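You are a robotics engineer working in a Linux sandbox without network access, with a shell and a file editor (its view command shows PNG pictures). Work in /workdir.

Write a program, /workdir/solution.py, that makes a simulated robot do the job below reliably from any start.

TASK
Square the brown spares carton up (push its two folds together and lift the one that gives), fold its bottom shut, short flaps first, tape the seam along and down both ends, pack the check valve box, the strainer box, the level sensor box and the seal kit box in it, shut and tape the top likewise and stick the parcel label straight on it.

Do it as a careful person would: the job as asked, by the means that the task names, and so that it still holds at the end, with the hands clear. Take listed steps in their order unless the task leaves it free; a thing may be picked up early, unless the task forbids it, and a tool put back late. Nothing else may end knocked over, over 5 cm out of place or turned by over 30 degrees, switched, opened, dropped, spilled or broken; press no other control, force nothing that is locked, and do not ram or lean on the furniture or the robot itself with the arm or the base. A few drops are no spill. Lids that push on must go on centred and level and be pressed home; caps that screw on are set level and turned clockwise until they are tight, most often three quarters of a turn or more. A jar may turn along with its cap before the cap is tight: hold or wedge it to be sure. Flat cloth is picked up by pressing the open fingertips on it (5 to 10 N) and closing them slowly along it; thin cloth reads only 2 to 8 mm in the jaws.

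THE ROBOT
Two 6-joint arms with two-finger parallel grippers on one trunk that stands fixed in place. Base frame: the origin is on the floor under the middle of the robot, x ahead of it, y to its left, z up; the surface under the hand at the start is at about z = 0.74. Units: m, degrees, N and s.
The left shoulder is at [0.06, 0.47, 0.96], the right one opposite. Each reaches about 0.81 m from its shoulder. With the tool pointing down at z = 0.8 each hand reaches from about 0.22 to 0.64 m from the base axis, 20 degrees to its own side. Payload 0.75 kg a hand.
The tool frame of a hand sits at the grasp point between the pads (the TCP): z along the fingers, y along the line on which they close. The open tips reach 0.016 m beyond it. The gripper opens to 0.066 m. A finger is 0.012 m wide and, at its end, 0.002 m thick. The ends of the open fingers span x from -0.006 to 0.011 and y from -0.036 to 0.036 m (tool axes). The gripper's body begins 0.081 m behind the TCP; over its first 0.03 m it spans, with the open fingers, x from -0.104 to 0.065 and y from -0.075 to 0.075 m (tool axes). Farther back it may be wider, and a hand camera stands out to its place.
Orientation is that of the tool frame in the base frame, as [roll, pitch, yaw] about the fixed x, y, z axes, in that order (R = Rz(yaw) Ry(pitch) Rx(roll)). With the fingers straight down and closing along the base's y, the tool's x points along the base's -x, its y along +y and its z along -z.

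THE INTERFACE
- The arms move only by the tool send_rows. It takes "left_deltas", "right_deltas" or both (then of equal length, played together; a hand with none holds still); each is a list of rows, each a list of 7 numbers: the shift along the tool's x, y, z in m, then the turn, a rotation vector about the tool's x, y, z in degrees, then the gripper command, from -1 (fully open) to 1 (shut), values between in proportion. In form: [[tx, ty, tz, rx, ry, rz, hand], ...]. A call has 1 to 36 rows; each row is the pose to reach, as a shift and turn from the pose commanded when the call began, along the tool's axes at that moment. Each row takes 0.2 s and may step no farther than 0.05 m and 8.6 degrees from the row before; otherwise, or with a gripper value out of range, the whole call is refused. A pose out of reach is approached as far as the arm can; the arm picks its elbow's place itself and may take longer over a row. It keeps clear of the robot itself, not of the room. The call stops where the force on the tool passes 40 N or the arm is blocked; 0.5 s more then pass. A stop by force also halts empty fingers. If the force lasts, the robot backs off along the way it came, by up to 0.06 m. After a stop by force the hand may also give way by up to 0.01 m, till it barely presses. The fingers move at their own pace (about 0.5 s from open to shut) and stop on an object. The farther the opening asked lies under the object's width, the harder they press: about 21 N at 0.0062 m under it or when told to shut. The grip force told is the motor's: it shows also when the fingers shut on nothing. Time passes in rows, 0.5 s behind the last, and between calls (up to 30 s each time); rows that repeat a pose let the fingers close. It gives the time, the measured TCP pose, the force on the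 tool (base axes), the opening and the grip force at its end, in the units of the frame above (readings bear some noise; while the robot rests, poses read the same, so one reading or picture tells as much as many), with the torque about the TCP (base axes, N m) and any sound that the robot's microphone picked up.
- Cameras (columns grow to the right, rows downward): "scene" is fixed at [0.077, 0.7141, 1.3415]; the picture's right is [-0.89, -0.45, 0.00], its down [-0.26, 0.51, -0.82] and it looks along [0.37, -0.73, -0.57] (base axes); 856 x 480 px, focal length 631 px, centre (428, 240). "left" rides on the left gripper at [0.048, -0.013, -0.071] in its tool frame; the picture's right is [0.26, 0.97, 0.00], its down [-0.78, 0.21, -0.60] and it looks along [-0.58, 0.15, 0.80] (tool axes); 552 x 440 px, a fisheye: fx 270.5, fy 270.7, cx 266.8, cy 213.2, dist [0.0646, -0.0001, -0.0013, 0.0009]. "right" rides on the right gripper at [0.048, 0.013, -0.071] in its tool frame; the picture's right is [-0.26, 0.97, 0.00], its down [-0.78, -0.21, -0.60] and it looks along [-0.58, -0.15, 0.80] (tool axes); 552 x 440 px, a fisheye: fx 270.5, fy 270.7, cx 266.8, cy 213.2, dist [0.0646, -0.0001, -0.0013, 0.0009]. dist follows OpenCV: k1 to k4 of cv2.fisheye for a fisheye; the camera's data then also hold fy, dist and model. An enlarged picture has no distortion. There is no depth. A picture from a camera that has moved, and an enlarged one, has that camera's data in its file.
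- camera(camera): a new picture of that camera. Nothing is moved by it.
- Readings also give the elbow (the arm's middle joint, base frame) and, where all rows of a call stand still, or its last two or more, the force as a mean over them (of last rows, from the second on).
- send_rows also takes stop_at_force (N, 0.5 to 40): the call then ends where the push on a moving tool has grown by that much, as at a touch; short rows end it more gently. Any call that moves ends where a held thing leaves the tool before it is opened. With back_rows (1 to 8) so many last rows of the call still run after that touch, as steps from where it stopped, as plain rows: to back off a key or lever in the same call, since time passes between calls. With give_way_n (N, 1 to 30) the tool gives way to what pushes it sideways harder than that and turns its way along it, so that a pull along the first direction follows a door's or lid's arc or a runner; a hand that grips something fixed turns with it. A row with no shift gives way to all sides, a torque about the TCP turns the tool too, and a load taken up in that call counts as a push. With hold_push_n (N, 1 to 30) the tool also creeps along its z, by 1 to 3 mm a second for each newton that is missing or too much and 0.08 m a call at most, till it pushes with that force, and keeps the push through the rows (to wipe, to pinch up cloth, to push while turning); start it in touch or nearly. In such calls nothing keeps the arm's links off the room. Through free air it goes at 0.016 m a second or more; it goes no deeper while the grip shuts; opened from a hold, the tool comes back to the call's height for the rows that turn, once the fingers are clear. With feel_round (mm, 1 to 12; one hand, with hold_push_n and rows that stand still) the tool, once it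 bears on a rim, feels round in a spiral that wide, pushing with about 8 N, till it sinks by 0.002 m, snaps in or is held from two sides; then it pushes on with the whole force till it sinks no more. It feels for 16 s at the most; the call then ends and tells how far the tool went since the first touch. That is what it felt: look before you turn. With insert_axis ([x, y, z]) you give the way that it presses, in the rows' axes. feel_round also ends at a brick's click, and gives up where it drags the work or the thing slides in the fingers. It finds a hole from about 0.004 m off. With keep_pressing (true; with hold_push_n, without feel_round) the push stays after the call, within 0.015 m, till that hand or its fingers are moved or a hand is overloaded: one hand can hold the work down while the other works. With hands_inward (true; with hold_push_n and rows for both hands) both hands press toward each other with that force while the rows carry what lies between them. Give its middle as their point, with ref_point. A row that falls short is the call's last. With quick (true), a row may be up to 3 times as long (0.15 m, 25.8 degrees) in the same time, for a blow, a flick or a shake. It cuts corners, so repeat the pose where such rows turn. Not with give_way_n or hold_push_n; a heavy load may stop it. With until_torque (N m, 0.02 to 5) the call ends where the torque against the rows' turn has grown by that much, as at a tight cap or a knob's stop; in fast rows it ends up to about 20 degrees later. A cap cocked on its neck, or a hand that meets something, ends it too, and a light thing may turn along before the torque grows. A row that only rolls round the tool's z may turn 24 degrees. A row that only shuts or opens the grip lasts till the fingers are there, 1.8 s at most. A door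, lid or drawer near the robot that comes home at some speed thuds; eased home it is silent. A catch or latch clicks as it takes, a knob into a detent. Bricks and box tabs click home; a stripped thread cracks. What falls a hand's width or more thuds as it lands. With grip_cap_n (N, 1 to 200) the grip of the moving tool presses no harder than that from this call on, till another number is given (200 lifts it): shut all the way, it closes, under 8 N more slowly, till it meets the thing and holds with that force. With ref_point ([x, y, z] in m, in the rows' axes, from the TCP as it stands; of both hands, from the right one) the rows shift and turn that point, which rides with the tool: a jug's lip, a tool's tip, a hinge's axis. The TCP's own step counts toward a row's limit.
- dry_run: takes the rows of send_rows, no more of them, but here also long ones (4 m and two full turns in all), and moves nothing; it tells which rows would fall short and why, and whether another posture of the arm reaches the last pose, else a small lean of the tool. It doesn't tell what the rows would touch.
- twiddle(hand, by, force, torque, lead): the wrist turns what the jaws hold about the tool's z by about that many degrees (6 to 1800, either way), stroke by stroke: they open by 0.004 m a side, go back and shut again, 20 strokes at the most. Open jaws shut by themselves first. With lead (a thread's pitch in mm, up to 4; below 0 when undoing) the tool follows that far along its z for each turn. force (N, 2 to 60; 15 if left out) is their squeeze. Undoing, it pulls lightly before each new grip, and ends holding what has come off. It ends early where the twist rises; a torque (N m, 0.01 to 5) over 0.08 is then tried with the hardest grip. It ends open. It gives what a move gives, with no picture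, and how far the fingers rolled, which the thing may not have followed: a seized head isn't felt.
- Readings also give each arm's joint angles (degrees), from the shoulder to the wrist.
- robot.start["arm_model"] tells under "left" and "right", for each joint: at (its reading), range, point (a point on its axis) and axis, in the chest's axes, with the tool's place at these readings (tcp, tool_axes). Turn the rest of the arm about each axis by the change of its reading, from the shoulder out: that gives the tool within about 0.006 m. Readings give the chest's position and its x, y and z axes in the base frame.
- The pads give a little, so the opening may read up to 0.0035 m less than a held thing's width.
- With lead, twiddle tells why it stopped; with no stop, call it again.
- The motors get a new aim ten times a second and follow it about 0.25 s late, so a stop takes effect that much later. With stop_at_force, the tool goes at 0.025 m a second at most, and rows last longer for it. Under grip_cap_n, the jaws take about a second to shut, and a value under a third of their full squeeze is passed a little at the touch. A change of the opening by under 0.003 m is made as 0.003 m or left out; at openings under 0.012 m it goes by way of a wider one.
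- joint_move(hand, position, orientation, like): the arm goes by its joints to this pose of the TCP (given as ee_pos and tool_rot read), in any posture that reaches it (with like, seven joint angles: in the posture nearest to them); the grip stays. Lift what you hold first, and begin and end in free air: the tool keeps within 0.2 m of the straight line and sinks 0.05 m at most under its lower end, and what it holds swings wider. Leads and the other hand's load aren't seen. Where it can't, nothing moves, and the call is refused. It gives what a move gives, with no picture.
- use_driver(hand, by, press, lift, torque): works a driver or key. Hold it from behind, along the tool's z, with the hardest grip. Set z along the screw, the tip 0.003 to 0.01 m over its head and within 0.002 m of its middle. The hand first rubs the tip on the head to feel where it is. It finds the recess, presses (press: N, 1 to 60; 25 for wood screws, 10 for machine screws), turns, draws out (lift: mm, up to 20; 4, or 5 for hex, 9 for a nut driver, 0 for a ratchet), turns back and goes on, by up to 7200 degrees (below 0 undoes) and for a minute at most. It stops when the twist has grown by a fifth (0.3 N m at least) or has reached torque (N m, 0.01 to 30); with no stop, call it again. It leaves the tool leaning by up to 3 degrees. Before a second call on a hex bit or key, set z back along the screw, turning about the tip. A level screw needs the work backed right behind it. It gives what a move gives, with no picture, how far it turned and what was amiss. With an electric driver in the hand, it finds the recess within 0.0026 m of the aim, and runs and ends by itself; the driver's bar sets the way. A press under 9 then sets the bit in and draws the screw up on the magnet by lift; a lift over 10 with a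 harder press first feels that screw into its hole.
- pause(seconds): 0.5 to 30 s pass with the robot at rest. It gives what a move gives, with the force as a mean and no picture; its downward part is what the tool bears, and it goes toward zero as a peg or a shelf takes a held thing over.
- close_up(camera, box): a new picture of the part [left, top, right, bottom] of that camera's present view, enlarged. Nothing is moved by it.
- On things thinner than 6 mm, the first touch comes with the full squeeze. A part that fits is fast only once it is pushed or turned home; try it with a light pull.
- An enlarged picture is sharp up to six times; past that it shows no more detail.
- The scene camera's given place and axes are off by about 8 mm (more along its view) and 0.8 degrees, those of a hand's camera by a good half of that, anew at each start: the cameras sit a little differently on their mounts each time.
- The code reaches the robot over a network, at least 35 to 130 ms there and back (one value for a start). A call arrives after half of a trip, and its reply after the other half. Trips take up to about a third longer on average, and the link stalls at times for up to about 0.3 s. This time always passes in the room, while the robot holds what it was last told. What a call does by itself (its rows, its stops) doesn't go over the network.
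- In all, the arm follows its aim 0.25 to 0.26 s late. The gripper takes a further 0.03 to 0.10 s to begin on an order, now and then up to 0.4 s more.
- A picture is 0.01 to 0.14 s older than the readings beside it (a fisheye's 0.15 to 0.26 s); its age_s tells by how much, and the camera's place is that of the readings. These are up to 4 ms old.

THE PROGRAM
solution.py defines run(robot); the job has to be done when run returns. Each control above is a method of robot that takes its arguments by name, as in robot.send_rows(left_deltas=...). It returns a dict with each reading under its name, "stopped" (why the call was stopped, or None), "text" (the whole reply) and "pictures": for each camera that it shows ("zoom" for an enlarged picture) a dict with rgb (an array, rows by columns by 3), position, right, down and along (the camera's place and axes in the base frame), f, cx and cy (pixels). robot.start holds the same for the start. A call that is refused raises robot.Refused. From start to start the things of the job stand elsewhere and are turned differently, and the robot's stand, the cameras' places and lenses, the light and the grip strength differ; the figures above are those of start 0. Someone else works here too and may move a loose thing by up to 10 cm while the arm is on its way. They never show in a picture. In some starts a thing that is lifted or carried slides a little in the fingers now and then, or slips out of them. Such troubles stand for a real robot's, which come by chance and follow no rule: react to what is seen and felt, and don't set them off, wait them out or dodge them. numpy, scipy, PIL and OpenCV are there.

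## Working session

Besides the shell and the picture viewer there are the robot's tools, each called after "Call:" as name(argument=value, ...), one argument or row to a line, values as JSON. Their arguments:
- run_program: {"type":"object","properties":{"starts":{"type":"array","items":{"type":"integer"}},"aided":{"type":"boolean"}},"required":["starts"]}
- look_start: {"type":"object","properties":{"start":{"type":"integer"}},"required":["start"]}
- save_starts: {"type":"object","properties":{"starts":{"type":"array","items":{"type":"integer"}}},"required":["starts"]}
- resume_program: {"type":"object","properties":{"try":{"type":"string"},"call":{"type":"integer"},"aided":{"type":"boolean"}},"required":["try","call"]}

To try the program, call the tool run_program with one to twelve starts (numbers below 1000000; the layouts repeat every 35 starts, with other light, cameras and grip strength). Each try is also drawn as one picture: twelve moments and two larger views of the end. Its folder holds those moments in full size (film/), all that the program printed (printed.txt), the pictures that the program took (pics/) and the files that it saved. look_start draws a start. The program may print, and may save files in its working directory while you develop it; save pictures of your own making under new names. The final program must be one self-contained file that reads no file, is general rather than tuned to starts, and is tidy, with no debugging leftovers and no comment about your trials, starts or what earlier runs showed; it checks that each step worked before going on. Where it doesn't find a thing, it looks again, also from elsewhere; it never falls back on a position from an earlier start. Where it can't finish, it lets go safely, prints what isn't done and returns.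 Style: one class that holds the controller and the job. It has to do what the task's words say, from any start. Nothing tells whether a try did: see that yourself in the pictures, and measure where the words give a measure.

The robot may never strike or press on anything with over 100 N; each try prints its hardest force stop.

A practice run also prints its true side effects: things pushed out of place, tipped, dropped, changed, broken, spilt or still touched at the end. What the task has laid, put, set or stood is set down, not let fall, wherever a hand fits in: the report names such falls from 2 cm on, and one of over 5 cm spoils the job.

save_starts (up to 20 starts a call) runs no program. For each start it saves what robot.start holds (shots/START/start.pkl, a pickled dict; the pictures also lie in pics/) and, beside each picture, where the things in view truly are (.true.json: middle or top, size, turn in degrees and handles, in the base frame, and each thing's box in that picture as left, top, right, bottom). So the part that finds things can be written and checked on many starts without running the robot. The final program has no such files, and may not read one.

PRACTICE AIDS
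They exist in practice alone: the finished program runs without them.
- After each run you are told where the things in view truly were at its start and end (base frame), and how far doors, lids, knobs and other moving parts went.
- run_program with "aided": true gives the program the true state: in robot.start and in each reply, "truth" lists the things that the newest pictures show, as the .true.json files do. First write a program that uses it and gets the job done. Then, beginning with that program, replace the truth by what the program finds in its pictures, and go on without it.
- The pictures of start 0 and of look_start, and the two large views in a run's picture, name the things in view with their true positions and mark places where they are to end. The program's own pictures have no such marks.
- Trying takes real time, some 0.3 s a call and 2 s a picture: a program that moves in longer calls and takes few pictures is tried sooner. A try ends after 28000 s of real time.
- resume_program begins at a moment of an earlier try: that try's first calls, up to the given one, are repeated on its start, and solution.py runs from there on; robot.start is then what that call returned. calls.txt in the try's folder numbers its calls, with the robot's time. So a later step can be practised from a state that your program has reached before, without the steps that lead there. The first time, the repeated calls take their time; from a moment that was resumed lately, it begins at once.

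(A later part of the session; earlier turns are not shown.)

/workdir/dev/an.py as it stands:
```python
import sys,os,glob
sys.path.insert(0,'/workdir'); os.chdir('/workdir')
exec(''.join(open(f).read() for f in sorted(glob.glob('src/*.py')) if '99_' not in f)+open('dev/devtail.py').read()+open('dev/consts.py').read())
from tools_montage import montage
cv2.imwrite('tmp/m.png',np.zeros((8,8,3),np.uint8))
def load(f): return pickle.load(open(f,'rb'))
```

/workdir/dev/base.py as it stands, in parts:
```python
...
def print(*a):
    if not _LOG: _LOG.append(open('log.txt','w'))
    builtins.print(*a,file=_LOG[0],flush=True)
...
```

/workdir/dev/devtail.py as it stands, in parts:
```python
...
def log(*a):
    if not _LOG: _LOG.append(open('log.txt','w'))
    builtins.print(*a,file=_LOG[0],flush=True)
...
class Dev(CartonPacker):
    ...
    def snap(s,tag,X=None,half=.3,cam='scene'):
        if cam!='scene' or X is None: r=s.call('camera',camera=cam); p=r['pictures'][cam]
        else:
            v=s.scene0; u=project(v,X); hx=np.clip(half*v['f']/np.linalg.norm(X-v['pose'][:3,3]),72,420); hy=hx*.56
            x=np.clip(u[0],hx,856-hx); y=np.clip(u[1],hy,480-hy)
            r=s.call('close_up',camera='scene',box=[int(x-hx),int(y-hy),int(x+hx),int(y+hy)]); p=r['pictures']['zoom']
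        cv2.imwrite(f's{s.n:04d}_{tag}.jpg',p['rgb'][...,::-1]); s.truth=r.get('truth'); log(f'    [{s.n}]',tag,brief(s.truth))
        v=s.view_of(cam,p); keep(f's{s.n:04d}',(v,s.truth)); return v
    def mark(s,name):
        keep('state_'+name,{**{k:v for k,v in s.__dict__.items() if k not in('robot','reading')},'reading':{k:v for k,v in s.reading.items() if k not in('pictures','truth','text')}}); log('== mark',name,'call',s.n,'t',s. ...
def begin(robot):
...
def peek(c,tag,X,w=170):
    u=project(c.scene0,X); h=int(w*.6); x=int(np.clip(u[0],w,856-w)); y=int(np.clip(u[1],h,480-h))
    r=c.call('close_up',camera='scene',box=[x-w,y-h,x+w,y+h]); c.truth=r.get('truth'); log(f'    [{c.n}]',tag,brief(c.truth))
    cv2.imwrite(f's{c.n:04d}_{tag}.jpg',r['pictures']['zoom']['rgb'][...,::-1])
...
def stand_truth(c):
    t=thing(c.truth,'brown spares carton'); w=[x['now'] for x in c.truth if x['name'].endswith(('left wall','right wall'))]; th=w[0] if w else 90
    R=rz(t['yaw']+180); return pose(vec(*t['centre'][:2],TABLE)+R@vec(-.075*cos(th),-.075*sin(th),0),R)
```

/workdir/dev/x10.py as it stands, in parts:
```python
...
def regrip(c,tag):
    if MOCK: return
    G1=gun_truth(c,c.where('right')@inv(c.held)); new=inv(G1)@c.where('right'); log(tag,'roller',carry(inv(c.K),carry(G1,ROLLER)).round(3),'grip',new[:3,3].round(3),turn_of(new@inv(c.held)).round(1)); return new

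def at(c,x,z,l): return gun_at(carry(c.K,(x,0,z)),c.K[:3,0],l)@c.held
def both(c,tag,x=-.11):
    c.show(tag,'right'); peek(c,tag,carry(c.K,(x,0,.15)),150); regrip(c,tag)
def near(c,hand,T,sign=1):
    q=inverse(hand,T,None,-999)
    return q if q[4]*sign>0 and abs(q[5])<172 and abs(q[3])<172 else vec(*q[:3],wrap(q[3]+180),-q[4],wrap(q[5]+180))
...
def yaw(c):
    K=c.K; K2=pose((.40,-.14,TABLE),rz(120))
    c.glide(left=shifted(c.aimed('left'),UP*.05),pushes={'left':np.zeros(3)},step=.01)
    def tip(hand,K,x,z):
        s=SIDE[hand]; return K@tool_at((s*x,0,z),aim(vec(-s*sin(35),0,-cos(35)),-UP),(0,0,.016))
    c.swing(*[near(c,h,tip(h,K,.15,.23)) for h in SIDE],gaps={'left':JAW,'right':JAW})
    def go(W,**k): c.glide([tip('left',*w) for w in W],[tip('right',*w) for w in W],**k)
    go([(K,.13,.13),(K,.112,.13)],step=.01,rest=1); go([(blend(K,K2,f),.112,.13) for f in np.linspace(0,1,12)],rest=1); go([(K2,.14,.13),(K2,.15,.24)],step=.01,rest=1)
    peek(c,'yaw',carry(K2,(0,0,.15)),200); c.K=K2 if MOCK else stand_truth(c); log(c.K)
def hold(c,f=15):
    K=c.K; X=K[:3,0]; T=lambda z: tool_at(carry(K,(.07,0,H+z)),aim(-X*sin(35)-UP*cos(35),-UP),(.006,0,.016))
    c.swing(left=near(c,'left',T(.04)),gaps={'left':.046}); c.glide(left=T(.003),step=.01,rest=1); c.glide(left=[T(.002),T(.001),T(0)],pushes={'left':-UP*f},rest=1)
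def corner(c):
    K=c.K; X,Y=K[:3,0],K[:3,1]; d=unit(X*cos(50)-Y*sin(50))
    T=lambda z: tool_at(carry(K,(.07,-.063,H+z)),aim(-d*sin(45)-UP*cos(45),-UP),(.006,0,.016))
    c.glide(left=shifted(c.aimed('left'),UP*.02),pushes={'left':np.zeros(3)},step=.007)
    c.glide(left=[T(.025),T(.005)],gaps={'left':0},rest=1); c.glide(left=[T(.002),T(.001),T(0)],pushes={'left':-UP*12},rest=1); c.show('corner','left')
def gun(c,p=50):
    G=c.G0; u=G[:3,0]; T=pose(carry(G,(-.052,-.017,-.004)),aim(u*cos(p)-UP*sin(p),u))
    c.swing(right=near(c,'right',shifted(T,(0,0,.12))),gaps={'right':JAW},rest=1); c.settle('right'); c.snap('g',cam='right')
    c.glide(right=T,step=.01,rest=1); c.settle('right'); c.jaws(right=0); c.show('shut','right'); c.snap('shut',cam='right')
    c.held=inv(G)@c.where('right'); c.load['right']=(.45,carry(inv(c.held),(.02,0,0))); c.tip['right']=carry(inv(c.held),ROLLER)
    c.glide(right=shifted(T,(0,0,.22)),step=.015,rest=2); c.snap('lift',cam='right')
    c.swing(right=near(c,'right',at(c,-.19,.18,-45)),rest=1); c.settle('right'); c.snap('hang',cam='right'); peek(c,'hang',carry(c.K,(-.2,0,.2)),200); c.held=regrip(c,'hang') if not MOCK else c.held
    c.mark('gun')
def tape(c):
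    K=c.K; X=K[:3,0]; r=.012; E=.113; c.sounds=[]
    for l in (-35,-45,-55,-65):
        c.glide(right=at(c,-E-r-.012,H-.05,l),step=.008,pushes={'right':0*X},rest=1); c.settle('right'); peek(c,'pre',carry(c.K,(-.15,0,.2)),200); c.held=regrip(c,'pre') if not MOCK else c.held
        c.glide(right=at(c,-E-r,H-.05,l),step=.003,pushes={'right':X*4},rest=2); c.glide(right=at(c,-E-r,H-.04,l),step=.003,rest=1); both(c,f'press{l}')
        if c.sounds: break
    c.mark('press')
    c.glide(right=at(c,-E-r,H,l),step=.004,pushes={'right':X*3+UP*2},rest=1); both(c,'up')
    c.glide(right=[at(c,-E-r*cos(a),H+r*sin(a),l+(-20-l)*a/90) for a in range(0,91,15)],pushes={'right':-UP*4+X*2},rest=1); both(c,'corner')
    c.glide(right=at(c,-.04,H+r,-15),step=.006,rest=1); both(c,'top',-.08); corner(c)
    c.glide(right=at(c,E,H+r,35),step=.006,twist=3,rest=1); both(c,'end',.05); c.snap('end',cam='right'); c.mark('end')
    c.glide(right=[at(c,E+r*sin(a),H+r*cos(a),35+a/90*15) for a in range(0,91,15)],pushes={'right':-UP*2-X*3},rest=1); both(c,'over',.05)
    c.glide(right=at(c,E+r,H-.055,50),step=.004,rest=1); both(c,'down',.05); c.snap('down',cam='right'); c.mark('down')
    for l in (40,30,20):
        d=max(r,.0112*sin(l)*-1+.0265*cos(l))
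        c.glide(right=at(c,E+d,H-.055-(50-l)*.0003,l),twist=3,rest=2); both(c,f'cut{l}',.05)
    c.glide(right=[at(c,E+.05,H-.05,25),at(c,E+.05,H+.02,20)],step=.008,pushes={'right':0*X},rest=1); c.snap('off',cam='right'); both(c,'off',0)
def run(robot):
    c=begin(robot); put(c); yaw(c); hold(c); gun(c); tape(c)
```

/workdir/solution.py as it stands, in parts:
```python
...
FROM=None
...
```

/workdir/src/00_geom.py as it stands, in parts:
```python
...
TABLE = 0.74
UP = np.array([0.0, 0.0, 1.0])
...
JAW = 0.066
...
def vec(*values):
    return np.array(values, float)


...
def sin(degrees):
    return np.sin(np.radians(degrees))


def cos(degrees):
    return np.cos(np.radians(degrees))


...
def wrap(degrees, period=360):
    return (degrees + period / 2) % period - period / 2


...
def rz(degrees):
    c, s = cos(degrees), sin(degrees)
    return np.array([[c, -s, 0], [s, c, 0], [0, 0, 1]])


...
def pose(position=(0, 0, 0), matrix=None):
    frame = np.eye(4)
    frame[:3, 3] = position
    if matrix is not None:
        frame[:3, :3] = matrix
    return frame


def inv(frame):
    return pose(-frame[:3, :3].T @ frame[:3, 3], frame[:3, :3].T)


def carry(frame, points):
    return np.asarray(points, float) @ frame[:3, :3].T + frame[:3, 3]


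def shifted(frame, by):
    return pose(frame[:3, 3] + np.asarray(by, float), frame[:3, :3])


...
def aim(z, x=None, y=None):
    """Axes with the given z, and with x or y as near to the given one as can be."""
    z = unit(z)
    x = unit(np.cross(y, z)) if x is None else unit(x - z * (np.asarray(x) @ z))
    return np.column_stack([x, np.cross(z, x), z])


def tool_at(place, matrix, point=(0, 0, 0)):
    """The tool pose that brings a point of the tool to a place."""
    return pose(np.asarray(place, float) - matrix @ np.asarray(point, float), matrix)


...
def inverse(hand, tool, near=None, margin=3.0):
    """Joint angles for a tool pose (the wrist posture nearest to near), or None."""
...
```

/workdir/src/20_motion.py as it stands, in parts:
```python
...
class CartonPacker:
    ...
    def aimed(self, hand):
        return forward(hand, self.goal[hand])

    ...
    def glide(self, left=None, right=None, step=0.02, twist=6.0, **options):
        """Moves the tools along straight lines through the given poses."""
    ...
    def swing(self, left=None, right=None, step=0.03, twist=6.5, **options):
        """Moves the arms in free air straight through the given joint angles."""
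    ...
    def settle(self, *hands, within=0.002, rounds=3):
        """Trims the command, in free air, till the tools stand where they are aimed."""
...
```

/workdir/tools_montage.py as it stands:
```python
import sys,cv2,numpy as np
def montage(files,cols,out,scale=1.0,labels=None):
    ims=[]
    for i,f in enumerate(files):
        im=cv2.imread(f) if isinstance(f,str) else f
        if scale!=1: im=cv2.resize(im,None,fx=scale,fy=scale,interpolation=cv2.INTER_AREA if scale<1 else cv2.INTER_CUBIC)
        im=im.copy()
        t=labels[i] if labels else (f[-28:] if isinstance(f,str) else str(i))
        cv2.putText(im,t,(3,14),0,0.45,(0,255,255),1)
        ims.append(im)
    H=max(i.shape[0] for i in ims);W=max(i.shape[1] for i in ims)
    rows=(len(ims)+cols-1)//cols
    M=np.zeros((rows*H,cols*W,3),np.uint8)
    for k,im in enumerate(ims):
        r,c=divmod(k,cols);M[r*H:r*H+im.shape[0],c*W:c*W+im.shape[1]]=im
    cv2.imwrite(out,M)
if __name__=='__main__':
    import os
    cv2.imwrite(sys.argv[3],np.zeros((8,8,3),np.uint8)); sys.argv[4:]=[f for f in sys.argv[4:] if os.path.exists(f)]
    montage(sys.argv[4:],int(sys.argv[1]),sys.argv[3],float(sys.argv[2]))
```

View /workdir/tmp/m.png

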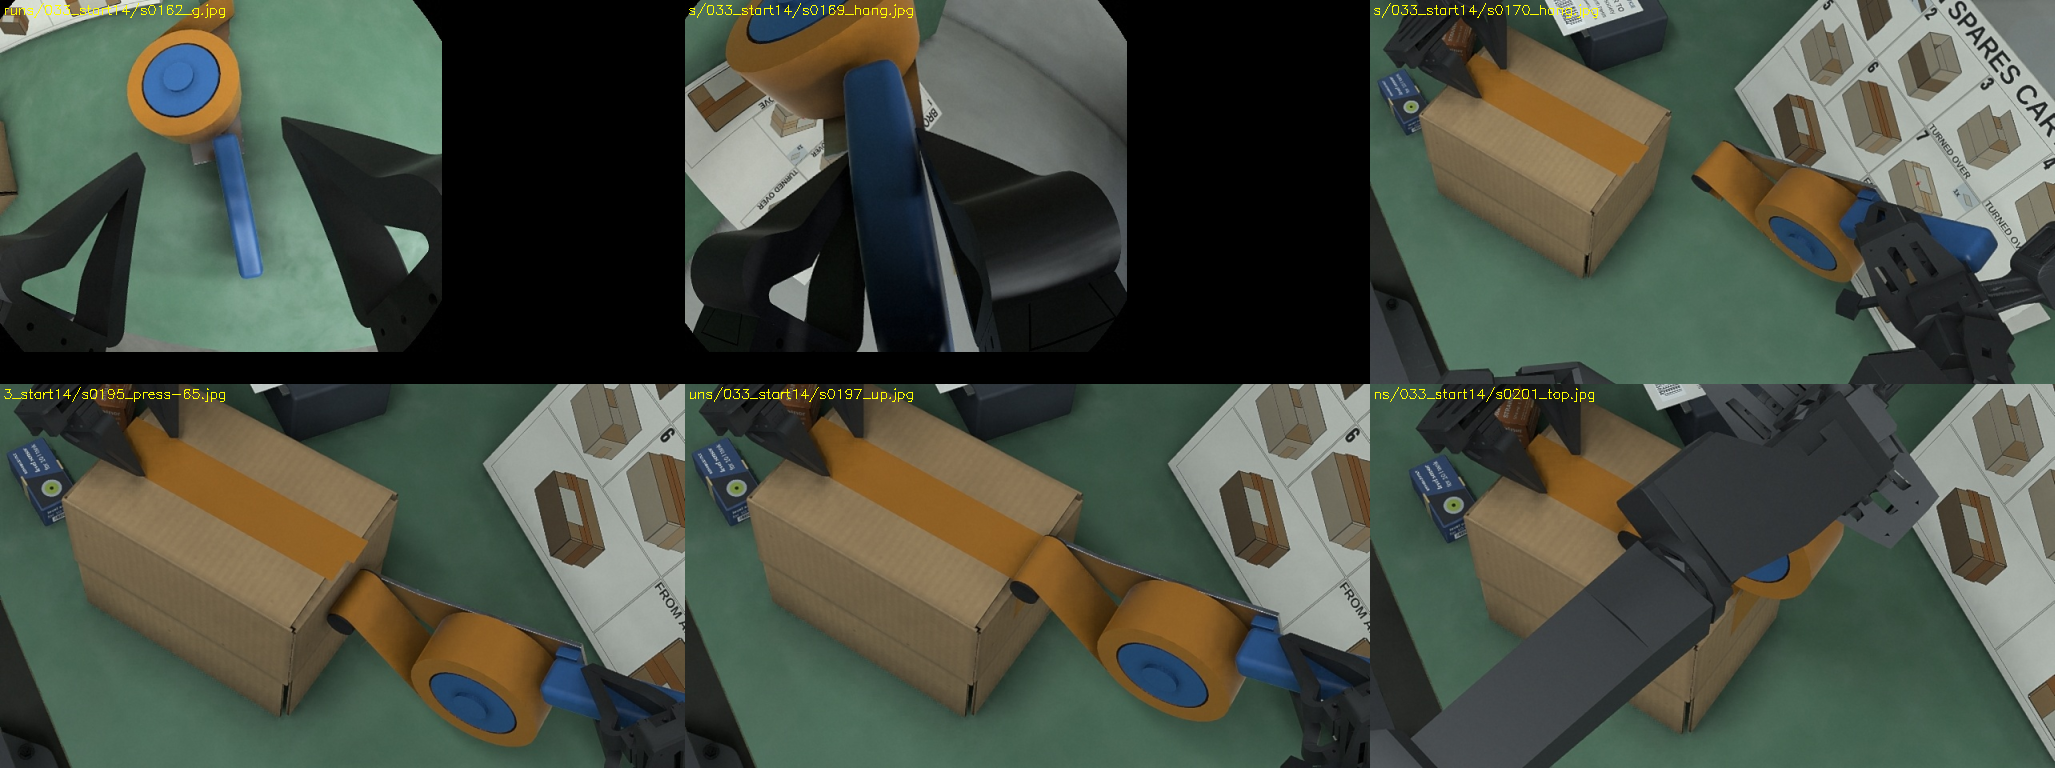

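```bash
cd /workdir && cat > dev/an_tape3.py <<'EOF'
exec(open('dev/an.py').read())
ROLLER=vec(.1415,-.0505,0)
def gun_at(P,s,lean):
    u=-UP*cos(lean)-s*sin(lean); w=np.cross(UP,s)
    return tool_at(P,np.column_stack([u,np.cross(w,u),w]),ROLLER)
def held(p,g): return pose((g,-.015,-.008),aim(vec(cos(p),0,-sin(p)),vec(1,0,0)))
def path(H,l0,l1):
    W=[(-.14,H-.045,l0),(-.125,H-.045,l0),(-.125,H,l0),(-.113,H+.012,-30),(0,H+.012,-10),(.113,H+.012,20),(.125,H,l1),(.125,H-.055,l1),(.14,H-.055,l1-20)]
    return [np.array(a)+(np.array(b)-a)*f for a,b in zip(W,W[1:]) for f in np.arange(6)/6]
def run(x,y,s,H,p,g):
    K=pose((x,y,TABLE),rz(s)); q=None; Q=[]; Wr=[]
    for X,z,l in path(H,-64,52):
        T=gun_at(carry(K,(X,0,z)),K[:3,0],l)@held(p,g)
        n=inverse('right',T,q,-999)
        if n is None: return None
        if q is None and n[4]<0: n=vec(*n[:3],wrap(n[3]+180),-n[4],wrap(n[5]+180))
        q=n; Q.append(q); Wr.append(carry(T,(0,0,-.2)))
    return np.array(Q),np.array(Wr)
for p,g in ((36,-.054),(46,-.046)):
  for s in (115,120,125,130,135):
    for x,y in ((.36,-.14),(.36,-.18),(.39,-.14),(.39,-.18),(.42,-.14),(.42,-.18)):
        r=[run(x,y,s,H,p,g) for H in(.174,.107)]
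        if any(a is None for a in r): continue
        Q=np.vstack([a[0] for a in r]); W=np.vstack([a[1] for a in r]); d=np.linalg.norm(W-(.06,-.47,.96),axis=1)
        print(p,s,x,y,'reach %.3f %.3f'%(d[:5].max(),d[-12:].max()),d.max().round(3),'q',Q.min(0).round(),Q.max(0).round(),'end wrist',W[-7].round(2))
EOF
timeout 300 python3 dev/an_tape3.py
```

```text
36 125 0.36 -0.18 reach 0.512 0.559 0.579 q [-19. -11.  46. -60.  43. -57.] [ 91.  50. 111.  65. 103.  53.] end wrist [0.05 0.07 1.05]
36 125 0.39 -0.18 reach 0.540 0.559 0.579 q [-18.  -6.  46. -60.  44. -51.] [ 88.  56. 106.  66. 100.  50.] end wrist [0.08 0.07 1.05]
36 125 0.42 -0.18 reach 0.569 0.561 0.581 q [-17.  -1.  44. -60.  45. -45.] [ 85.  62. 100.  67.  98.  47.] end wrist [0.11 0.07 1.05]
36 130 0.36 -0.14 reach 0.534 0.571 0.591 q [-11.  -5.  37. -61.  44. -52.] [ 93.  54. 105.  67. 103.  49.] end wrist [0.03 0.08 1.05]
36 130 0.36 -0.18 reach 0.543 0.533 0.553 q [-16. -10.  59. -59.  44. -52.] [ 93.  56. 109.  65.  98.  53.] end wrist [0.03 0.04 1.05]
36 130 0.39 -0.14 reach 0.564 0.570 0.59 q [-11.  -1.  38. -61.  45. -46.] [ 90.  61. 100.  67. 100.  47.] end wrist [0.06 0.08 1.05]
36 130 0.39 -0.18 reach 0.572 0.532 0.572 q [-15.  -6.  50. -60.  45. -47.] [ 90.  63. 104.  66.  99.  51.] end wrist [0.06 0.04 1.05]
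36 130 0.42 -0.14 reach 0.593 0.571 0.593 q [-10.   4.  35. -61.  46. -41.] [87. 70. 94. 68. 97. 44.] end wrist [0.09 0.08 1.05]
36 130 0.42 -0.18 reach 0.601 0.532 0.601 q [-14.  -1.  25. -61.  45. -44.] [ 87.  75.  99.  68. 103.  48.] end wrist [0.09 0.04 1.05]
36 135 0.36 -0.14 reach 0.567 0.544 0.567 q [ -9.  -4.  53. -60.  45. -47.] [ 95.  62. 103.  66.  97.  50.] end wrist [0.01 0.05 1.05]
36 135 0.36 -0.18 reach 0.574 0.505 0.574 q [-13. -10.  49. -60.  45. -50.] [ 96.  64. 109.  65. 101.  54.] end wrist [0.01 0.01 1.05]
36 135 0.39 -0.14 reach 0.597 0.542 0.597 q [ -8.  -0.  31. -60.  46. -44.] [ 92.  72.  98.  68. 101.  47.] end wrist [0.04 0.05 1.05]
46 115 0.36 -0.18 reach 0.406 0.572 0.589 q [-25. -19.  39. -65.  26. -74.] [ 87.  51. 126.  80. 101.  60.] end wrist [0.08 0.09 1.03]
46 115 0.39 -0.18 reach 0.434 0.574 0.591 q [-24. -14.  37. -65.  26. -70.] [ 84.  52. 120.  80.  98.  57.] end wrist [0.11 0.09 1.03]
46 115 0.42 -0.18 reach 0.461 0.577 0.594 q [-22.  -9.  34. -65.  26. -66.] [ 81.  53. 115.  80.  96.  55.] end wrist [0.14 0.09 1.03]
46 120 0.36 -0.18 reach 0.440 0.547 0.565 q [-22. -17.  54. -64.  26. -70.] [ 90.  45. 123.  77.  95.  61.] end wrist [0.06 0.06 1.03]
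46 120 0.39 -0.18 reach 0.468 0.548 0.566 q [-21. -12.  53. -65.  27. -65.] [ 87.  46. 118.  77.  92.  59.] end wrist [0.09 0.06 1.03]
46 120 0.42 -0.18 reach 0.496 0.550 0.568 q [-20.  -7.  52. -66.  28. -60.] [ 83.  50. 112.  77.  90.  57.] end wrist [0.12 0.06 1.03]
46 125 0.36 -0.14 reach 0.461 0.560 0.577 q [-15. -11.  47. -65.  26. -66.] [ 92.  48. 117.  79.  94.  58.] end wrist [0.04 0.08 1.03]
46 125 0.36 -0.18 reach 0.473 0.521 0.54 q [-19. -16.  65. -65.  27. -65.] [ 92.  46. 121.  75.  91.  62.] end wrist [0.04 0.04 1.03]
46 125 0.39 -0.14 reach 0.490 0.560 0.577 q [-14.  -7.  47. -66.  28. -61.] [ 89.  49. 112.  78.  91.  56.] end wrist [0.07 0.08 1.03]
46 125 0.39 -0.18 reach 0.501 0.520 0.539 q [-18. -11.  66. -67.  28. -60.] [ 89.  51. 116.  75.  88.  60.] end wrist [0.07 0.04 1.03]
46 125 0.42 -0.14 reach 0.520 0.561 0.579 q [-13.  -2.  46. -66.  29. -56.] [ 86.  54. 106.  77.  89.  53.] end wrist [0.1  0.08 1.03]
46 125 0.42 -0.18 reach 0.530 0.522 0.541 q [-17.  -6.  65. -68.  28. -55.] [ 85.  55. 110.  74.  85.  58.] end wrist [0.1  0.04 1.03]
46 130 0.36 -0.14 reach 0.495 0.533 0.551 q [-12. -10.  60. -66.  28. -61.] [ 94.  50. 115.  76.  89.  59.] end wrist [0.02 0.05 1.03]
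46 130 0.36 -0.18 reach 0.505 0.494 0.514 q [-16. -15.  75. -67.  28. -60.] [ 94.  51. 119.  73.  87.  63.] end wrist [0.02 0.01 1.03]
46 130 0.39 -0.14 reach 0.525 0.532 0.55 q [-11.  -6.  61. -67.  28. -56.] [ 91.  54. 110.  75.  86.  57.] end wrist [0.05 0.05 1.03]
46 130 0.39 -0.18 reach 0.534 0.493 0.536 q [-15. -11.  67. -69.  29. -57.] [ 91.  56. 114.  72.  88.  61.] end wrist [0.05 0.01 1.03]
46 130 0.42 -0.14 reach 0.554 0.532 0.556 q [-11.  -1.  58. -68.  30. -52.] [ 87.  60. 105.  74.  85.  55.] end wrist [0.08 0.05 1.03]
46 130 0.42 -0.18 reach 0.563 0.493 0.564 q [-15.  -6.  54. -70.  29. -54.] [ 87.  62. 110.  72.  89.  59.] end wrist [0.08 0.01 1.03]
46 135 0.36 -0.14 reach 0.528 0.505 0.53 q [ -9.  -9.  69. -68.  29. -57.] [ 96.  55. 113.  73.  86.  60.] end wrist [0.01 0.02 1.03]
46 135 0.36 -0.18 reach 0.536 0.466 0.538 q [-13. -15.  66. -69.  28. -60.] [ 96.  57. 118.  71.  91.  64.] end wrist [ 0.01 -0.02  1.03]
46 135 0.39 -0.14 reach 0.558 0.503 0.56 q [ -9.  -5.  56. -70.  29. -54.] [ 92.  61. 109.  73.  88.  59.] end wrist [0.04 0.02 1.03]
46 135 0.39 -0.18 reach 0.565 0.464 0.567 q [-13. -11.  53. -71.  29. -57.] [ 93.  63. 114.  71.  92.  63.] end wrist [ 0.04 -0.02  1.03]
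46 135 0.42 -0.14 reach 0.588 0.502 0.589 q [ -8.  -1.  38. -71.  30. -51.] [ 89.  70. 104.  72.  90.  56.] end wrist [0.07 0.02 1.03]
46 135 0.42 -0.18 reach 0.595 0.464 0.596 q [-12.  -7.  32. -73.  29. -55.] [ 89.  73. 110.  71.  95.  61.] end wrist [ 0.07 -0.02  1.03]
```

```bash
cd /workdir && python3 - <<'EOF'
s=open('dev/x10.py').read()
s=s.replace("K2=pose((.40,-.14,TABLE),rz(120))","K2=pose((.375,-.155,TABLE),rz(124))")
s=s.replace("def gun(c,p=50)","def gun(c,p=48)").replace("(-.052,-.017,-.004)","(-.045,-.017,-.004)").replace("gaps={'right':JAW},rest=1); c.settle('right'); c.snap('g'","gaps={'right':.05},rest=1); c.settle('right'); c.snap('g'")
s=s.replace("for l in (-35,-45,-55,-65):","for l in (-58,-61,-64,-67):")
s=s.replace("c.glide(right=at(c,E,H+r,35),step=.006,twist=3,rest=1)","c.glide(right=[at(c,.03,H+r,-10),at(c,E-.005,H+r,15)],step=.006,twist=3,rest=1)")
s=s.replace("35+a/90*15) for a in range(0,91,15)]","15+a/90*37) for a in range(0,91,10)]").replace("c.glide(right=at(c,E+r,H-.055,50)","c.glide(right=at(c,E+r,H-.05,52)")
s=s.replace("for l in (40,30,20):","for l in (42,34,26,18):").replace("d=max(r,.0112*sin(l)*-1+.0265*cos(l))","d=max(r,.0112*sin(l)*-1+.0265*cos(l))").replace("H-.055-(50-l)*.0003","H-.05-(52-l)*.0002")
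s=s.replace("def run(robot):","""def views(c):
    K=c.K; X,Y=K[:3,0],K[:3,1]
    c.glide(right=[at(c,.15,H+.06,0),at(c,-.2,H+.12,-20)],rest=1)
    c.glide(left=shifted(c.aimed('left'),UP*.04),pushes={'left':np.zeros(3)},step=.01)
    c.swing(left=near(c,'left',pose(carry(K,(.19,0,.24)),aim(-X*sin(20)-UP*cos(20),UP-X)@rz(180))),gaps={'left':JAW},rest=2); c.snap('wall',cam='left'); both(c,'final',0); c.mark('done')
def run(robot):""").replace("gun(c); tape(c)","gun(c); tape(c); views(c)")
open('dev/x11.py','w').write(s)
EOF
./mk dev/x11.py 032_start14 taped && timeout 120 python3 dev/mock.py 14
```

```text
resume call 143
14 ok t=145
```

Call:
resume_program(
  try="032_start14",
  call=143,
  aided=true,
)

```text
start 14: the program crashed; ended at 382 s after 63 calls; force stops 0; side effects: pk carton back bottom is still touched; pk gun is still touched; picture: runs/034_start14/film.png
truly, at the start (base frame, m): brown spares carton middle [0.417, -0.181, 0.742], turned -88.0 degrees; check valve box middle [0.47, 0.027, 0.757], turned -165.0 degrees; brown spares carton inside top [0.375, -0.183, 0.818], turned -88.0 degrees; strainer box middle [0.405, 0.126, 0.76], turned 55.0 degrees; level sensor box middle [0.302, 0.059, 0.755], turned 96.0 degrees; seal kit box middle [0.488, 0.253, 0.754], turned 151.0 degrees; parcel label middle [0.577, 0.062, 0.815], turned -93.0 degrees; brown spares carton left bottom flap middle [0.333, -0.149, 0.748], turned to 0.0 degrees (shut 90.0, open 0.0); brown spares carton left wall middle [0.415, -0.146, 0.748], turned to 2.0 degrees (shut 90.0, open 0.0); brown spares carton front bottom flap middle [0.33, -0.185, 0.742], turned to 0.0 degrees (shut 90.0, open 0.0); brown spares carton left top flap middle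 [0.498, -0.143, 0.748], turned to 0.0 degrees (shut 90.0, open 0.0); brown spares carton front top flap middle [0.503, -0.178, 0.742], turned to 0.0 degrees (shut 90.0, open 0.0); brown spares carton back bottom flap middle [0.336, -0.334, 0.751], turned to 0.0 degrees (shut 90.0, open 0.0); brown spares carton back wall middle [0.422, -0.331, 0.751], turned to 178.0 degrees (shut 90.0, open 0.0); brown spares carton back top flap middle [0.508, -0.328, 0.751], turned to 0.0 degrees (shut 90.0, open 0.0); label feeder middle [0.603, 0.061, 0.777], turned -93.0 degrees
truly, at the end (base frame, m): brown spares carton middle [0.352, -0.165, 0.864], turned -58.0 degrees; check valve box middle [0.469, 0.029, 0.757], turned -169.0 degrees; brown spares carton inside top [0.416, -0.124, 0.906], turned -58.0 degrees; strainer box middle [0.405, 0.127, 0.76], turned 55.0 degrees; level sensor box middle [0.302, 0.059, 0.755], turned 96.0 degrees; seal kit box middle [0.488, 0.253, 0.754], turned 151.0 degrees; parcel label middle [0.577, 0.062, 0.815], turned -93.0 degrees; brown spares carton left bottom flap middle [0.378, -0.065, 0.908], turned to 90.0 degrees (shut 90.0, open 0.0); blue tape gun middle [0.36, -0.047, 1.068], turned -64.0 degrees; brown spares carton back bottom flap middle [0.452, -0.108, 0.912], turned to 90.3 degrees (shut 90.0, open 0.0); brown spares carton left wall middle [0.359, -0.032, 0.864], turned to 87.7 degrees (shut 90.0, open 0.0); brown spares carton back wall middle [0.485, -0.088, 0.864], turned to 92.3 degrees (shut 90.0, open 0.0); brown spares carton front bottom flap middle [0.384, -0.145, 0.912], turned to 90.3 degrees (shut 90.0, open 0.0); brown spares carton right bottom flap middle [0.458, -0.188, 0.908], turned to 90.0 degrees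 (shut 90.0, open 0.0); brown spares carton left top flap middle [0.359, -0.032, 0.781], turned to 0.1 degrees (shut 90.0, open 0.0); brown spares carton right wall middle [0.478, -0.221, 0.864], turned to 87.7 degrees (shut 90.0, open 0.0)
truly, parts that move: brown spares carton left bottom flap turns from 90 (shut) to 0 (open) degrees: 0 at the start, 0 to 90 on the way, 90 at the end; brown spares carton left wall turns from 90 (shut) to 0 (open) degrees: 2 at the start, 2 to 87.8 on the way, 87.7 at the end; brown spares carton front bottom flap turns from 90 (shut) to 0 (open) degrees: 0 at the start, 0 to 90.3 on the way, 90.3 at the end; brown spares carton left top flap turns from 90 (shut) to 0 (open) degrees: 0 at the start, 0 to 0.1 on the way, 0.1 at the end; brown spares carton front top flap turns from 90 (shut) to 0 (open) degrees: 0 at the start, 0 to 1.2 on the way, 1 at the end; brown spares carton back bottom flap turns from 90 (shut) to 0 (open) degrees: 0 at the start, 0 to 90.3 on the way, 90.3 at the end; brown spares carton back wall turns from 90 (shut) to 0 (open) degrees: 178 at the start, 92.2 to 178 on the way, 92.3 at the end; brown spares carton back top flap turns from 90 (shut) to 0 (open) degrees: 0 at the start, 0 to 0.5 on the way, 0.5 at the end
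Traceback (most recent call last):
  File "solution.py", line 557, in run
    c=begin(robot); put(c); yaw(c); hold(c); gun(c); tape(c); views(c)
                                                     ~~~~^^^
  File "solution.py", line 545, in tape
    c.glide(right=[at(c,E+r*sin(a),H+r*cos(a),15+a/90*37) for a in range(0,91,10)],pushes={'right':-UP*2-X*3},rest=1); both(c,'over',.05)
    ~~~~~~~^^^^^^^^^^^^^^^^^^^^^^^^^^^^^^^^^^^^^^^^^^^^^^^^^^^^^^^^^^^^^^^^^^^^^^^^^^^^^^^^^^^^^^^^^^^^^^^^^^^^^^^^^^
  File "solution.py", line 356, in glide
    raise Trouble(f"the {hand} hand cannot reach {way[leg + 1][:3, 3].round(3)}")
<run_path>.Trouble: the right hand cannot reach [0.309 0.053 1.094]
```

```bash
cd /workdir && ./lg2 034_start14 150 | tail -40; ls runs/034_start14/*.jpg | xargs -n1 basename | tr '\n' ' '
```

```text
[[-0.5446 -0.8387 0. 0.4174]
 [ 0.8387 -0.5446 0. -0.1286]
 [ 0. 0. 1. 0.74 ]
 [ 0. 0. 0. 1. ]]
[167] shut r p=[ 0.455 -0.615 0.766] e=[2 0 1] a=[-0.4 -0.2 -0.3] F=[-4 4 8] o=0.0217
hang roller [-0.183 -0.032 0.184] [ 1.3 -12. 0.3]
== mark gun call 173 t 333.3 wall 47
pre roller [-0.137 0.001 0.119] [ 1. 0. -0.6]
[177] press-58 r p=[ 0.589 -0.38 0.931] e=[-2 2 -8] a=[-0.3 -0.5 0.9] F=[ 3 -4 -13] o=0.0223
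press-58 roller [-0.126 0.004 0.115] [-0.1 0.3 -3.3]
pre roller [-0.14 0.001 0.111] [-1.5 -0.2 -3.2]
[182] press-61 r p=[ 0.593 -0.386 0.921] e=[-1 0 -8] a=[-0.4 -0.7 0.5] F=[ 2 -4 -13] o=0.0228
press-61 roller [-0.126 0.002 0.117] [-0.1 0.5 -2.2]
pre roller [-0.138 0.002 0.115] [ 0.9 0.3 -2. ]
[187] press-64 r p=[ 0.596 -0.389 0.912] e=[ 0 -1 -6] a=[-0.6 -1. 0.3] F=[ 22 -10 -12] o=0.0229
press-64 roller [-0.126 0. 0.123] [-0.6 -0. -0.2]
SOUND 189 rip
pre roller [-0.137 0. 0.119] [-0.3 -0.2 -0.8]
[192] press-67 r p=[ 0.597 -0.392 0.901] e=[ 0 -1 -6] a=[-0.4 -1.1 -0.1] F=[ 22 -10 -14] o=0.0229
press-67 roller [-0.126 0.002 0.125] [0.5 0.4 0.3]
== mark press call 193 t 355.7 wall 67
SOUND 194 rip
[194] up r p=[ 0.598 -0.392 0.943] e=[ 1 -1 -5] a=[-0.3 -1.1 -0.1] F=[ 17 -8 -12] o=0.0229
up roller [-0.126 0.002 0.165] [ 0.5 0.5 -0.2]
SOUND 196 rip
[196] corner r p=[ 0.541 -0.302 1.081] e=[-2 6 -9] a=[-0.3 1.1 0.7] F=[22 1 2] o=0.0221
corner roller [-0.096 0.003 0.187] [-2.1 0.2 5. ]
[198] top r p=[ 0.494 -0.23 1.088] e=[ -2 4 -10] a=[-0.2 1.3 0.5] F=[18 5 2] o=0.0217
top roller [-0.021 0.002 0.186] [-1.8 0.1 5.9]
[202] corner l p=[ 0.433 -0.028 0.93 ] e=[-1 1 1] a=[-0.2 0.4 0.1] F=[-10 8 16] o=0.0
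SOUND 203 snap, rip, rip
[204] end r p=[ 0.355 -0.023 1.113] e=[-7 5 -8] a=[0.1 1.2 0.3] F=[ -8 -20 -15] o=0.0217
end roller [0.128 0.006 0.181] [-1.3 0.3 5.7]
== mark end call 206 t 381.5 wall 89
s0157_yaw.jpg s0164_g.jpg s0168_shut.jpg s0170_lift.jpg s0172_hang.jpg s0173_hang.jpg s0175_pre.jpg s0178_press-58.jpg s0180_pre.jpg s0183_press-61.jpg s0185_pre.jpg s0188_press-64.jpg s0190_pre.jpg s0193_press-67.jpg s0195_up.jpg s0197_corner.jpg s0199_top.jpg s0205_end.jpg s0206_end.jpg 
```

```bash
cd /workdir && ./mt 034_start14 3 0.8 190 193 195 197 199 205; tail -14 runs/034_start14/calls.txt | cut -c1-200
```

```text
193 355.7 s close_up
194 358.6 s send_rows
195 358.6 s close_up
196 362.0 s send_rows
197 362.1 s close_up
198 365.9 s send_rows
199 366.0 s close_up
200 367.3 s send_rows
201 370.0 s send_rows
202 371.4 s send_rows
203 379.3 s send_rows
204 381.5 s send_rows
205 381.6 s close_up
206 381.7 s camera
```

View /workdir/tmp/m.png

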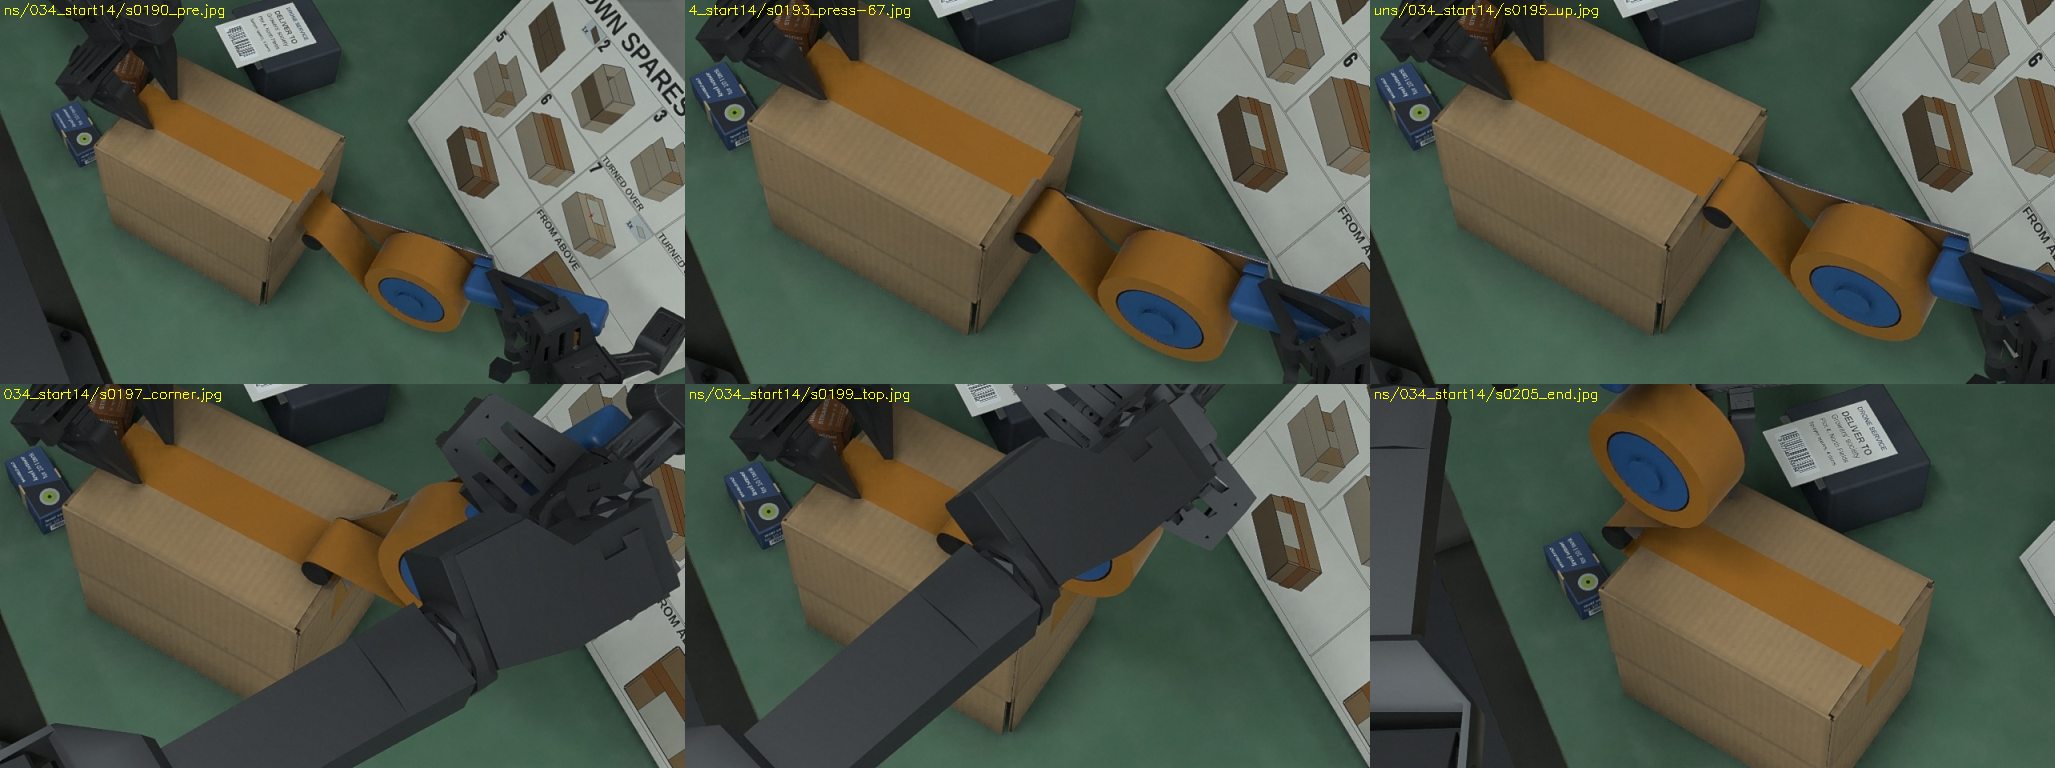

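```bash
cd /workdir
python3 - <<'EOF'
s=open('dev/x11.py').read()
s=s[:s.index("def tape(c):")]
s=s.replace("    K=c.K; K2=pose((.375,-.155,TABLE),rz(124))","    peek(c,'k',carry(c.K,(0,0,.15)),200); c.K=K=c.K if MOCK else stand_truth(c); log(K); K2=pose((.38,-.17,TABLE),rz(126))")
s=s.replace("c.glide(right=shifted(T,(0,0,.22)),step=.015,rest=2); c.snap('lift',cam='right')","c.glide(right=shifted(T,(0,0,.22)),step=.015,rest=2); c.held=pose(carry(inv(pose()),(-.047,-.012,-.008)),aim(vec(cos(36),0,-sin(36)),vec(1,0,0)))")
s=s.replace("at(c,-.19,.18,-45)","at(c,-.06,.23,-5)").replace("carry(c.K,(-.2,0,.2))","carry(c.K,(-.05,0,.25))")
s=s.replace("    c.mark('gun')","    c.tip['right']=carry(inv(c.held),ROLLER); corner(c); c.mark('gun')")
s+='''
r=.012; E=.113
def views(c):
    K=c.K; X,Y=K[:3,0],K[:3,1]
    c.glide(right=[at(c,.17,H+.05,10),at(c,.1,H+.08,0),at(c,-.1,H+.1,-10)],rest=1)
    c.glide(left=shifted(c.aimed('left'),UP*.04),pushes={'left':np.zeros(3)},step=.01)
    c.swing(left=near(c,'left',pose(carry(K,(.19,0,.24)),aim(-X*sin(20)-UP*cos(20),-UP))),gaps={'left':JAW},rest=2); c.snap('wall',cam='left'); both(c,'final',0); c.mark('done')
def far(c,L=52,f=3):
    K=c.K; X=K[:3,0]
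    c.glide(right=at(c,.02,H+r+.005,-5),step=.008,rest=1); c.glide(right=at(c,.04,H+r,-5),step=.004,pushes={'right':-UP*7+X*2},rest=1); both(c,'top',.05)
    c.glide(right=at(c,E-.02,H+r,5),step=.006,twist=3,rest=1); both(c,'end',.05); c.held=regrip(c,'end') if not MOCK else c.held
    c.glide(right=[at(c,E-.005,H+r,25)]+[at(c,E+r*sin(a),H+r*cos(a),25+a/90*(L-25)) for a in range(0,91,10)],pushes={'right':-UP*2-X*f},rest=1); both(c,'over',.05)
    for z in (.015,.03,.05): c.glide(right=at(c,E+r,H-z,L),step=.004,rest=1); both(c,'down',.05)
    c.mark('down')
    for l in (42,34,26,18):
        d=max(r,.0112*sin(l)*-1+.0265*cos(l))
        c.glide(right=at(c,E+d,H-.05-(L-l)*.0002,l),twist=3,rest=2); both(c,f'cut{l}',.05)
    c.glide(right=at(c,E+.05,H-.05,20),step=.008,pushes={'right':0*X},rest=1); both(c,'off',0)
def run(robot):
    c=begin(robot)
    if FROM=='taped': put(c); yaw(c); hold(c); gun(c)
    far(c); views(c)
'''
open('dev/x12.py','w').write(s)
EOF
./mk dev/x12.py 032_start14 taped && timeout 120 python3 dev/mock.py 14
```

```text
resume call 143
14 ok t=112
```

Call:
resume_program(
  try="032_start14",
  call=143,
  aided=true,
)

```text
start 14: the program ran to its end; ended at 378 s after 62 calls; force stops 0; side effects: pk gun is still touched; picture: runs/035_start14/film.png
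truly, at the start (base frame, m): brown spares carton middle [0.417, -0.181, 0.742], turned -88.0 degrees; check valve box middle [0.47, 0.027, 0.757], turned -165.0 degrees; brown spares carton inside top [0.375, -0.183, 0.818], turned -88.0 degrees; strainer box middle [0.405, 0.126, 0.76], turned 55.0 degrees; level sensor box middle [0.302, 0.059, 0.755], turned 96.0 degrees; seal kit box middle [0.488, 0.253, 0.754], turned 151.0 degrees; parcel label middle [0.577, 0.062, 0.815], turned -93.0 degrees; brown spares carton left bottom flap middle [0.333, -0.149, 0.748], turned to 0.0 degrees (shut 90.0, open 0.0); brown spares carton left wall middle [0.415, -0.146, 0.748], turned to 2.0 degrees (shut 90.0, open 0.0); brown spares carton front bottom flap middle [0.33, -0.185, 0.742], turned to 0.0 degrees (shut 90.0, open 0.0); brown spares carton left top flap middle [0.498, -0.143, 0.748], turned to 0.0 degrees (shut 90.0, open 0.0); brown spares carton front top flap middle [0.503, -0.178, 0.742], turned to 0.0 degrees (shut 90.0, open 0.0); brown spares carton back bottom flap middle [0.336, -0.334, 0.751], turned to 0.0 degrees (shut 90.0, open 0.0); brown spares carton back wall middle [0.422, -0.331, 0.751], turned to 178.0 degrees (shut 90.0, open 0.0); brown spares carton back top flap middle [0.508, -0.328, 0.751], turned to 0.0 degrees (shut 90.0, open 0.0); label feeder middle [0.603, 0.061, 0.777], turned -93.0 degrees
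truly, at the end (base frame, m): brown spares carton middle [0.346, -0.194, 0.864], turned -52.0 degrees; check valve box middle [0.47, 0.027, 0.757], turned -165.0 degrees; brown spares carton inside top [0.406, -0.146, 0.906], turned -52.0 degrees; strainer box middle [0.405, 0.127, 0.76], turned 55.0 degrees; level sensor box middle [0.302, 0.059, 0.755], turned 96.0 degrees; seal kit box middle [0.488, 0.253, 0.754], turned 151.0 degrees; parcel label middle [0.577, 0.062, 0.815], turned -93.0 degrees; blue tape gun middle [0.513, -0.289, 1.146], turned 134.0 degrees; brown spares carton left bottom flap middle [0.361, -0.091, 0.908], turned to 90.0 degrees (shut 90.0, open 0.0); brown spares carton left wall middle [0.339, -0.061, 0.864], turned to 87.8 degrees (shut 90.0, open 0.0); brown spares carton front bottom flap middle [0.376, -0.17, 0.912], turned to 90.2 degrees (shut 90.0, open 0.0); brown spares carton back bottom flap middle [0.44, -0.127, 0.912], turned to 90.3 degrees (shut 90.0, open 0.0); brown spares carton left top flap middle [0.339, -0.061, 0.782], turned to -0.0 degrees (shut 90.0, open 0.0); brown spares carton back wall middle [0.47, -0.103, 0.864], turned to 92.2 degrees (shut 90.0, open 0.0); brown spares carton right bottom flap middle [0.455, -0.205, 0.908], turned to 90.0 degrees (shut 90.0, open 0.0); brown spares carton front top flap middle [0.347, -0.193, 0.778], turned to 1.2 degrees (shut 90.0, open 0.0)
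truly, parts that move: brown spares carton left bottom flap turns from 90 (shut) to 0 (open) degrees: 0 at the start, 0 to 90 on the way, 90 at the end; brown spares carton left wall turns from 90 (shut) to 0 (open) degrees: 2 at the start, 2 to 87.8 on the way, 87.8 at the end; brown spares carton front bottom flap turns from 90 (shut) to 0 (open) degrees: 0 at the start, 0 to 90.3 on the way, 90.2 at the end; brown spares carton left top flap turns from 90 (shut) to 0 (open) degrees: 0 at the start, 0 to 0 on the way, -0 at the end; brown spares carton front top flap turns from 90 (shut) to 0 (open) degrees: 0 at the start, 0 to 1.4 on the way, 1.2 at the end; brown spares carton back bottom flap turns from 90 (shut) to 0 (open) degrees: 0 at the start, 0 to 90.3 on the way, 90.3 at the end; brown spares carton back wall turns from 90 (shut) to 0 (open) degrees: 178 at the start, 92.2 to 178 on the way, 92.2 at the end; brown spares carton back top flap turns from 90 (shut) to 0 (open) degrees: 0 at the start, -1 to 0.3 on the way, 0.1 at the end
```

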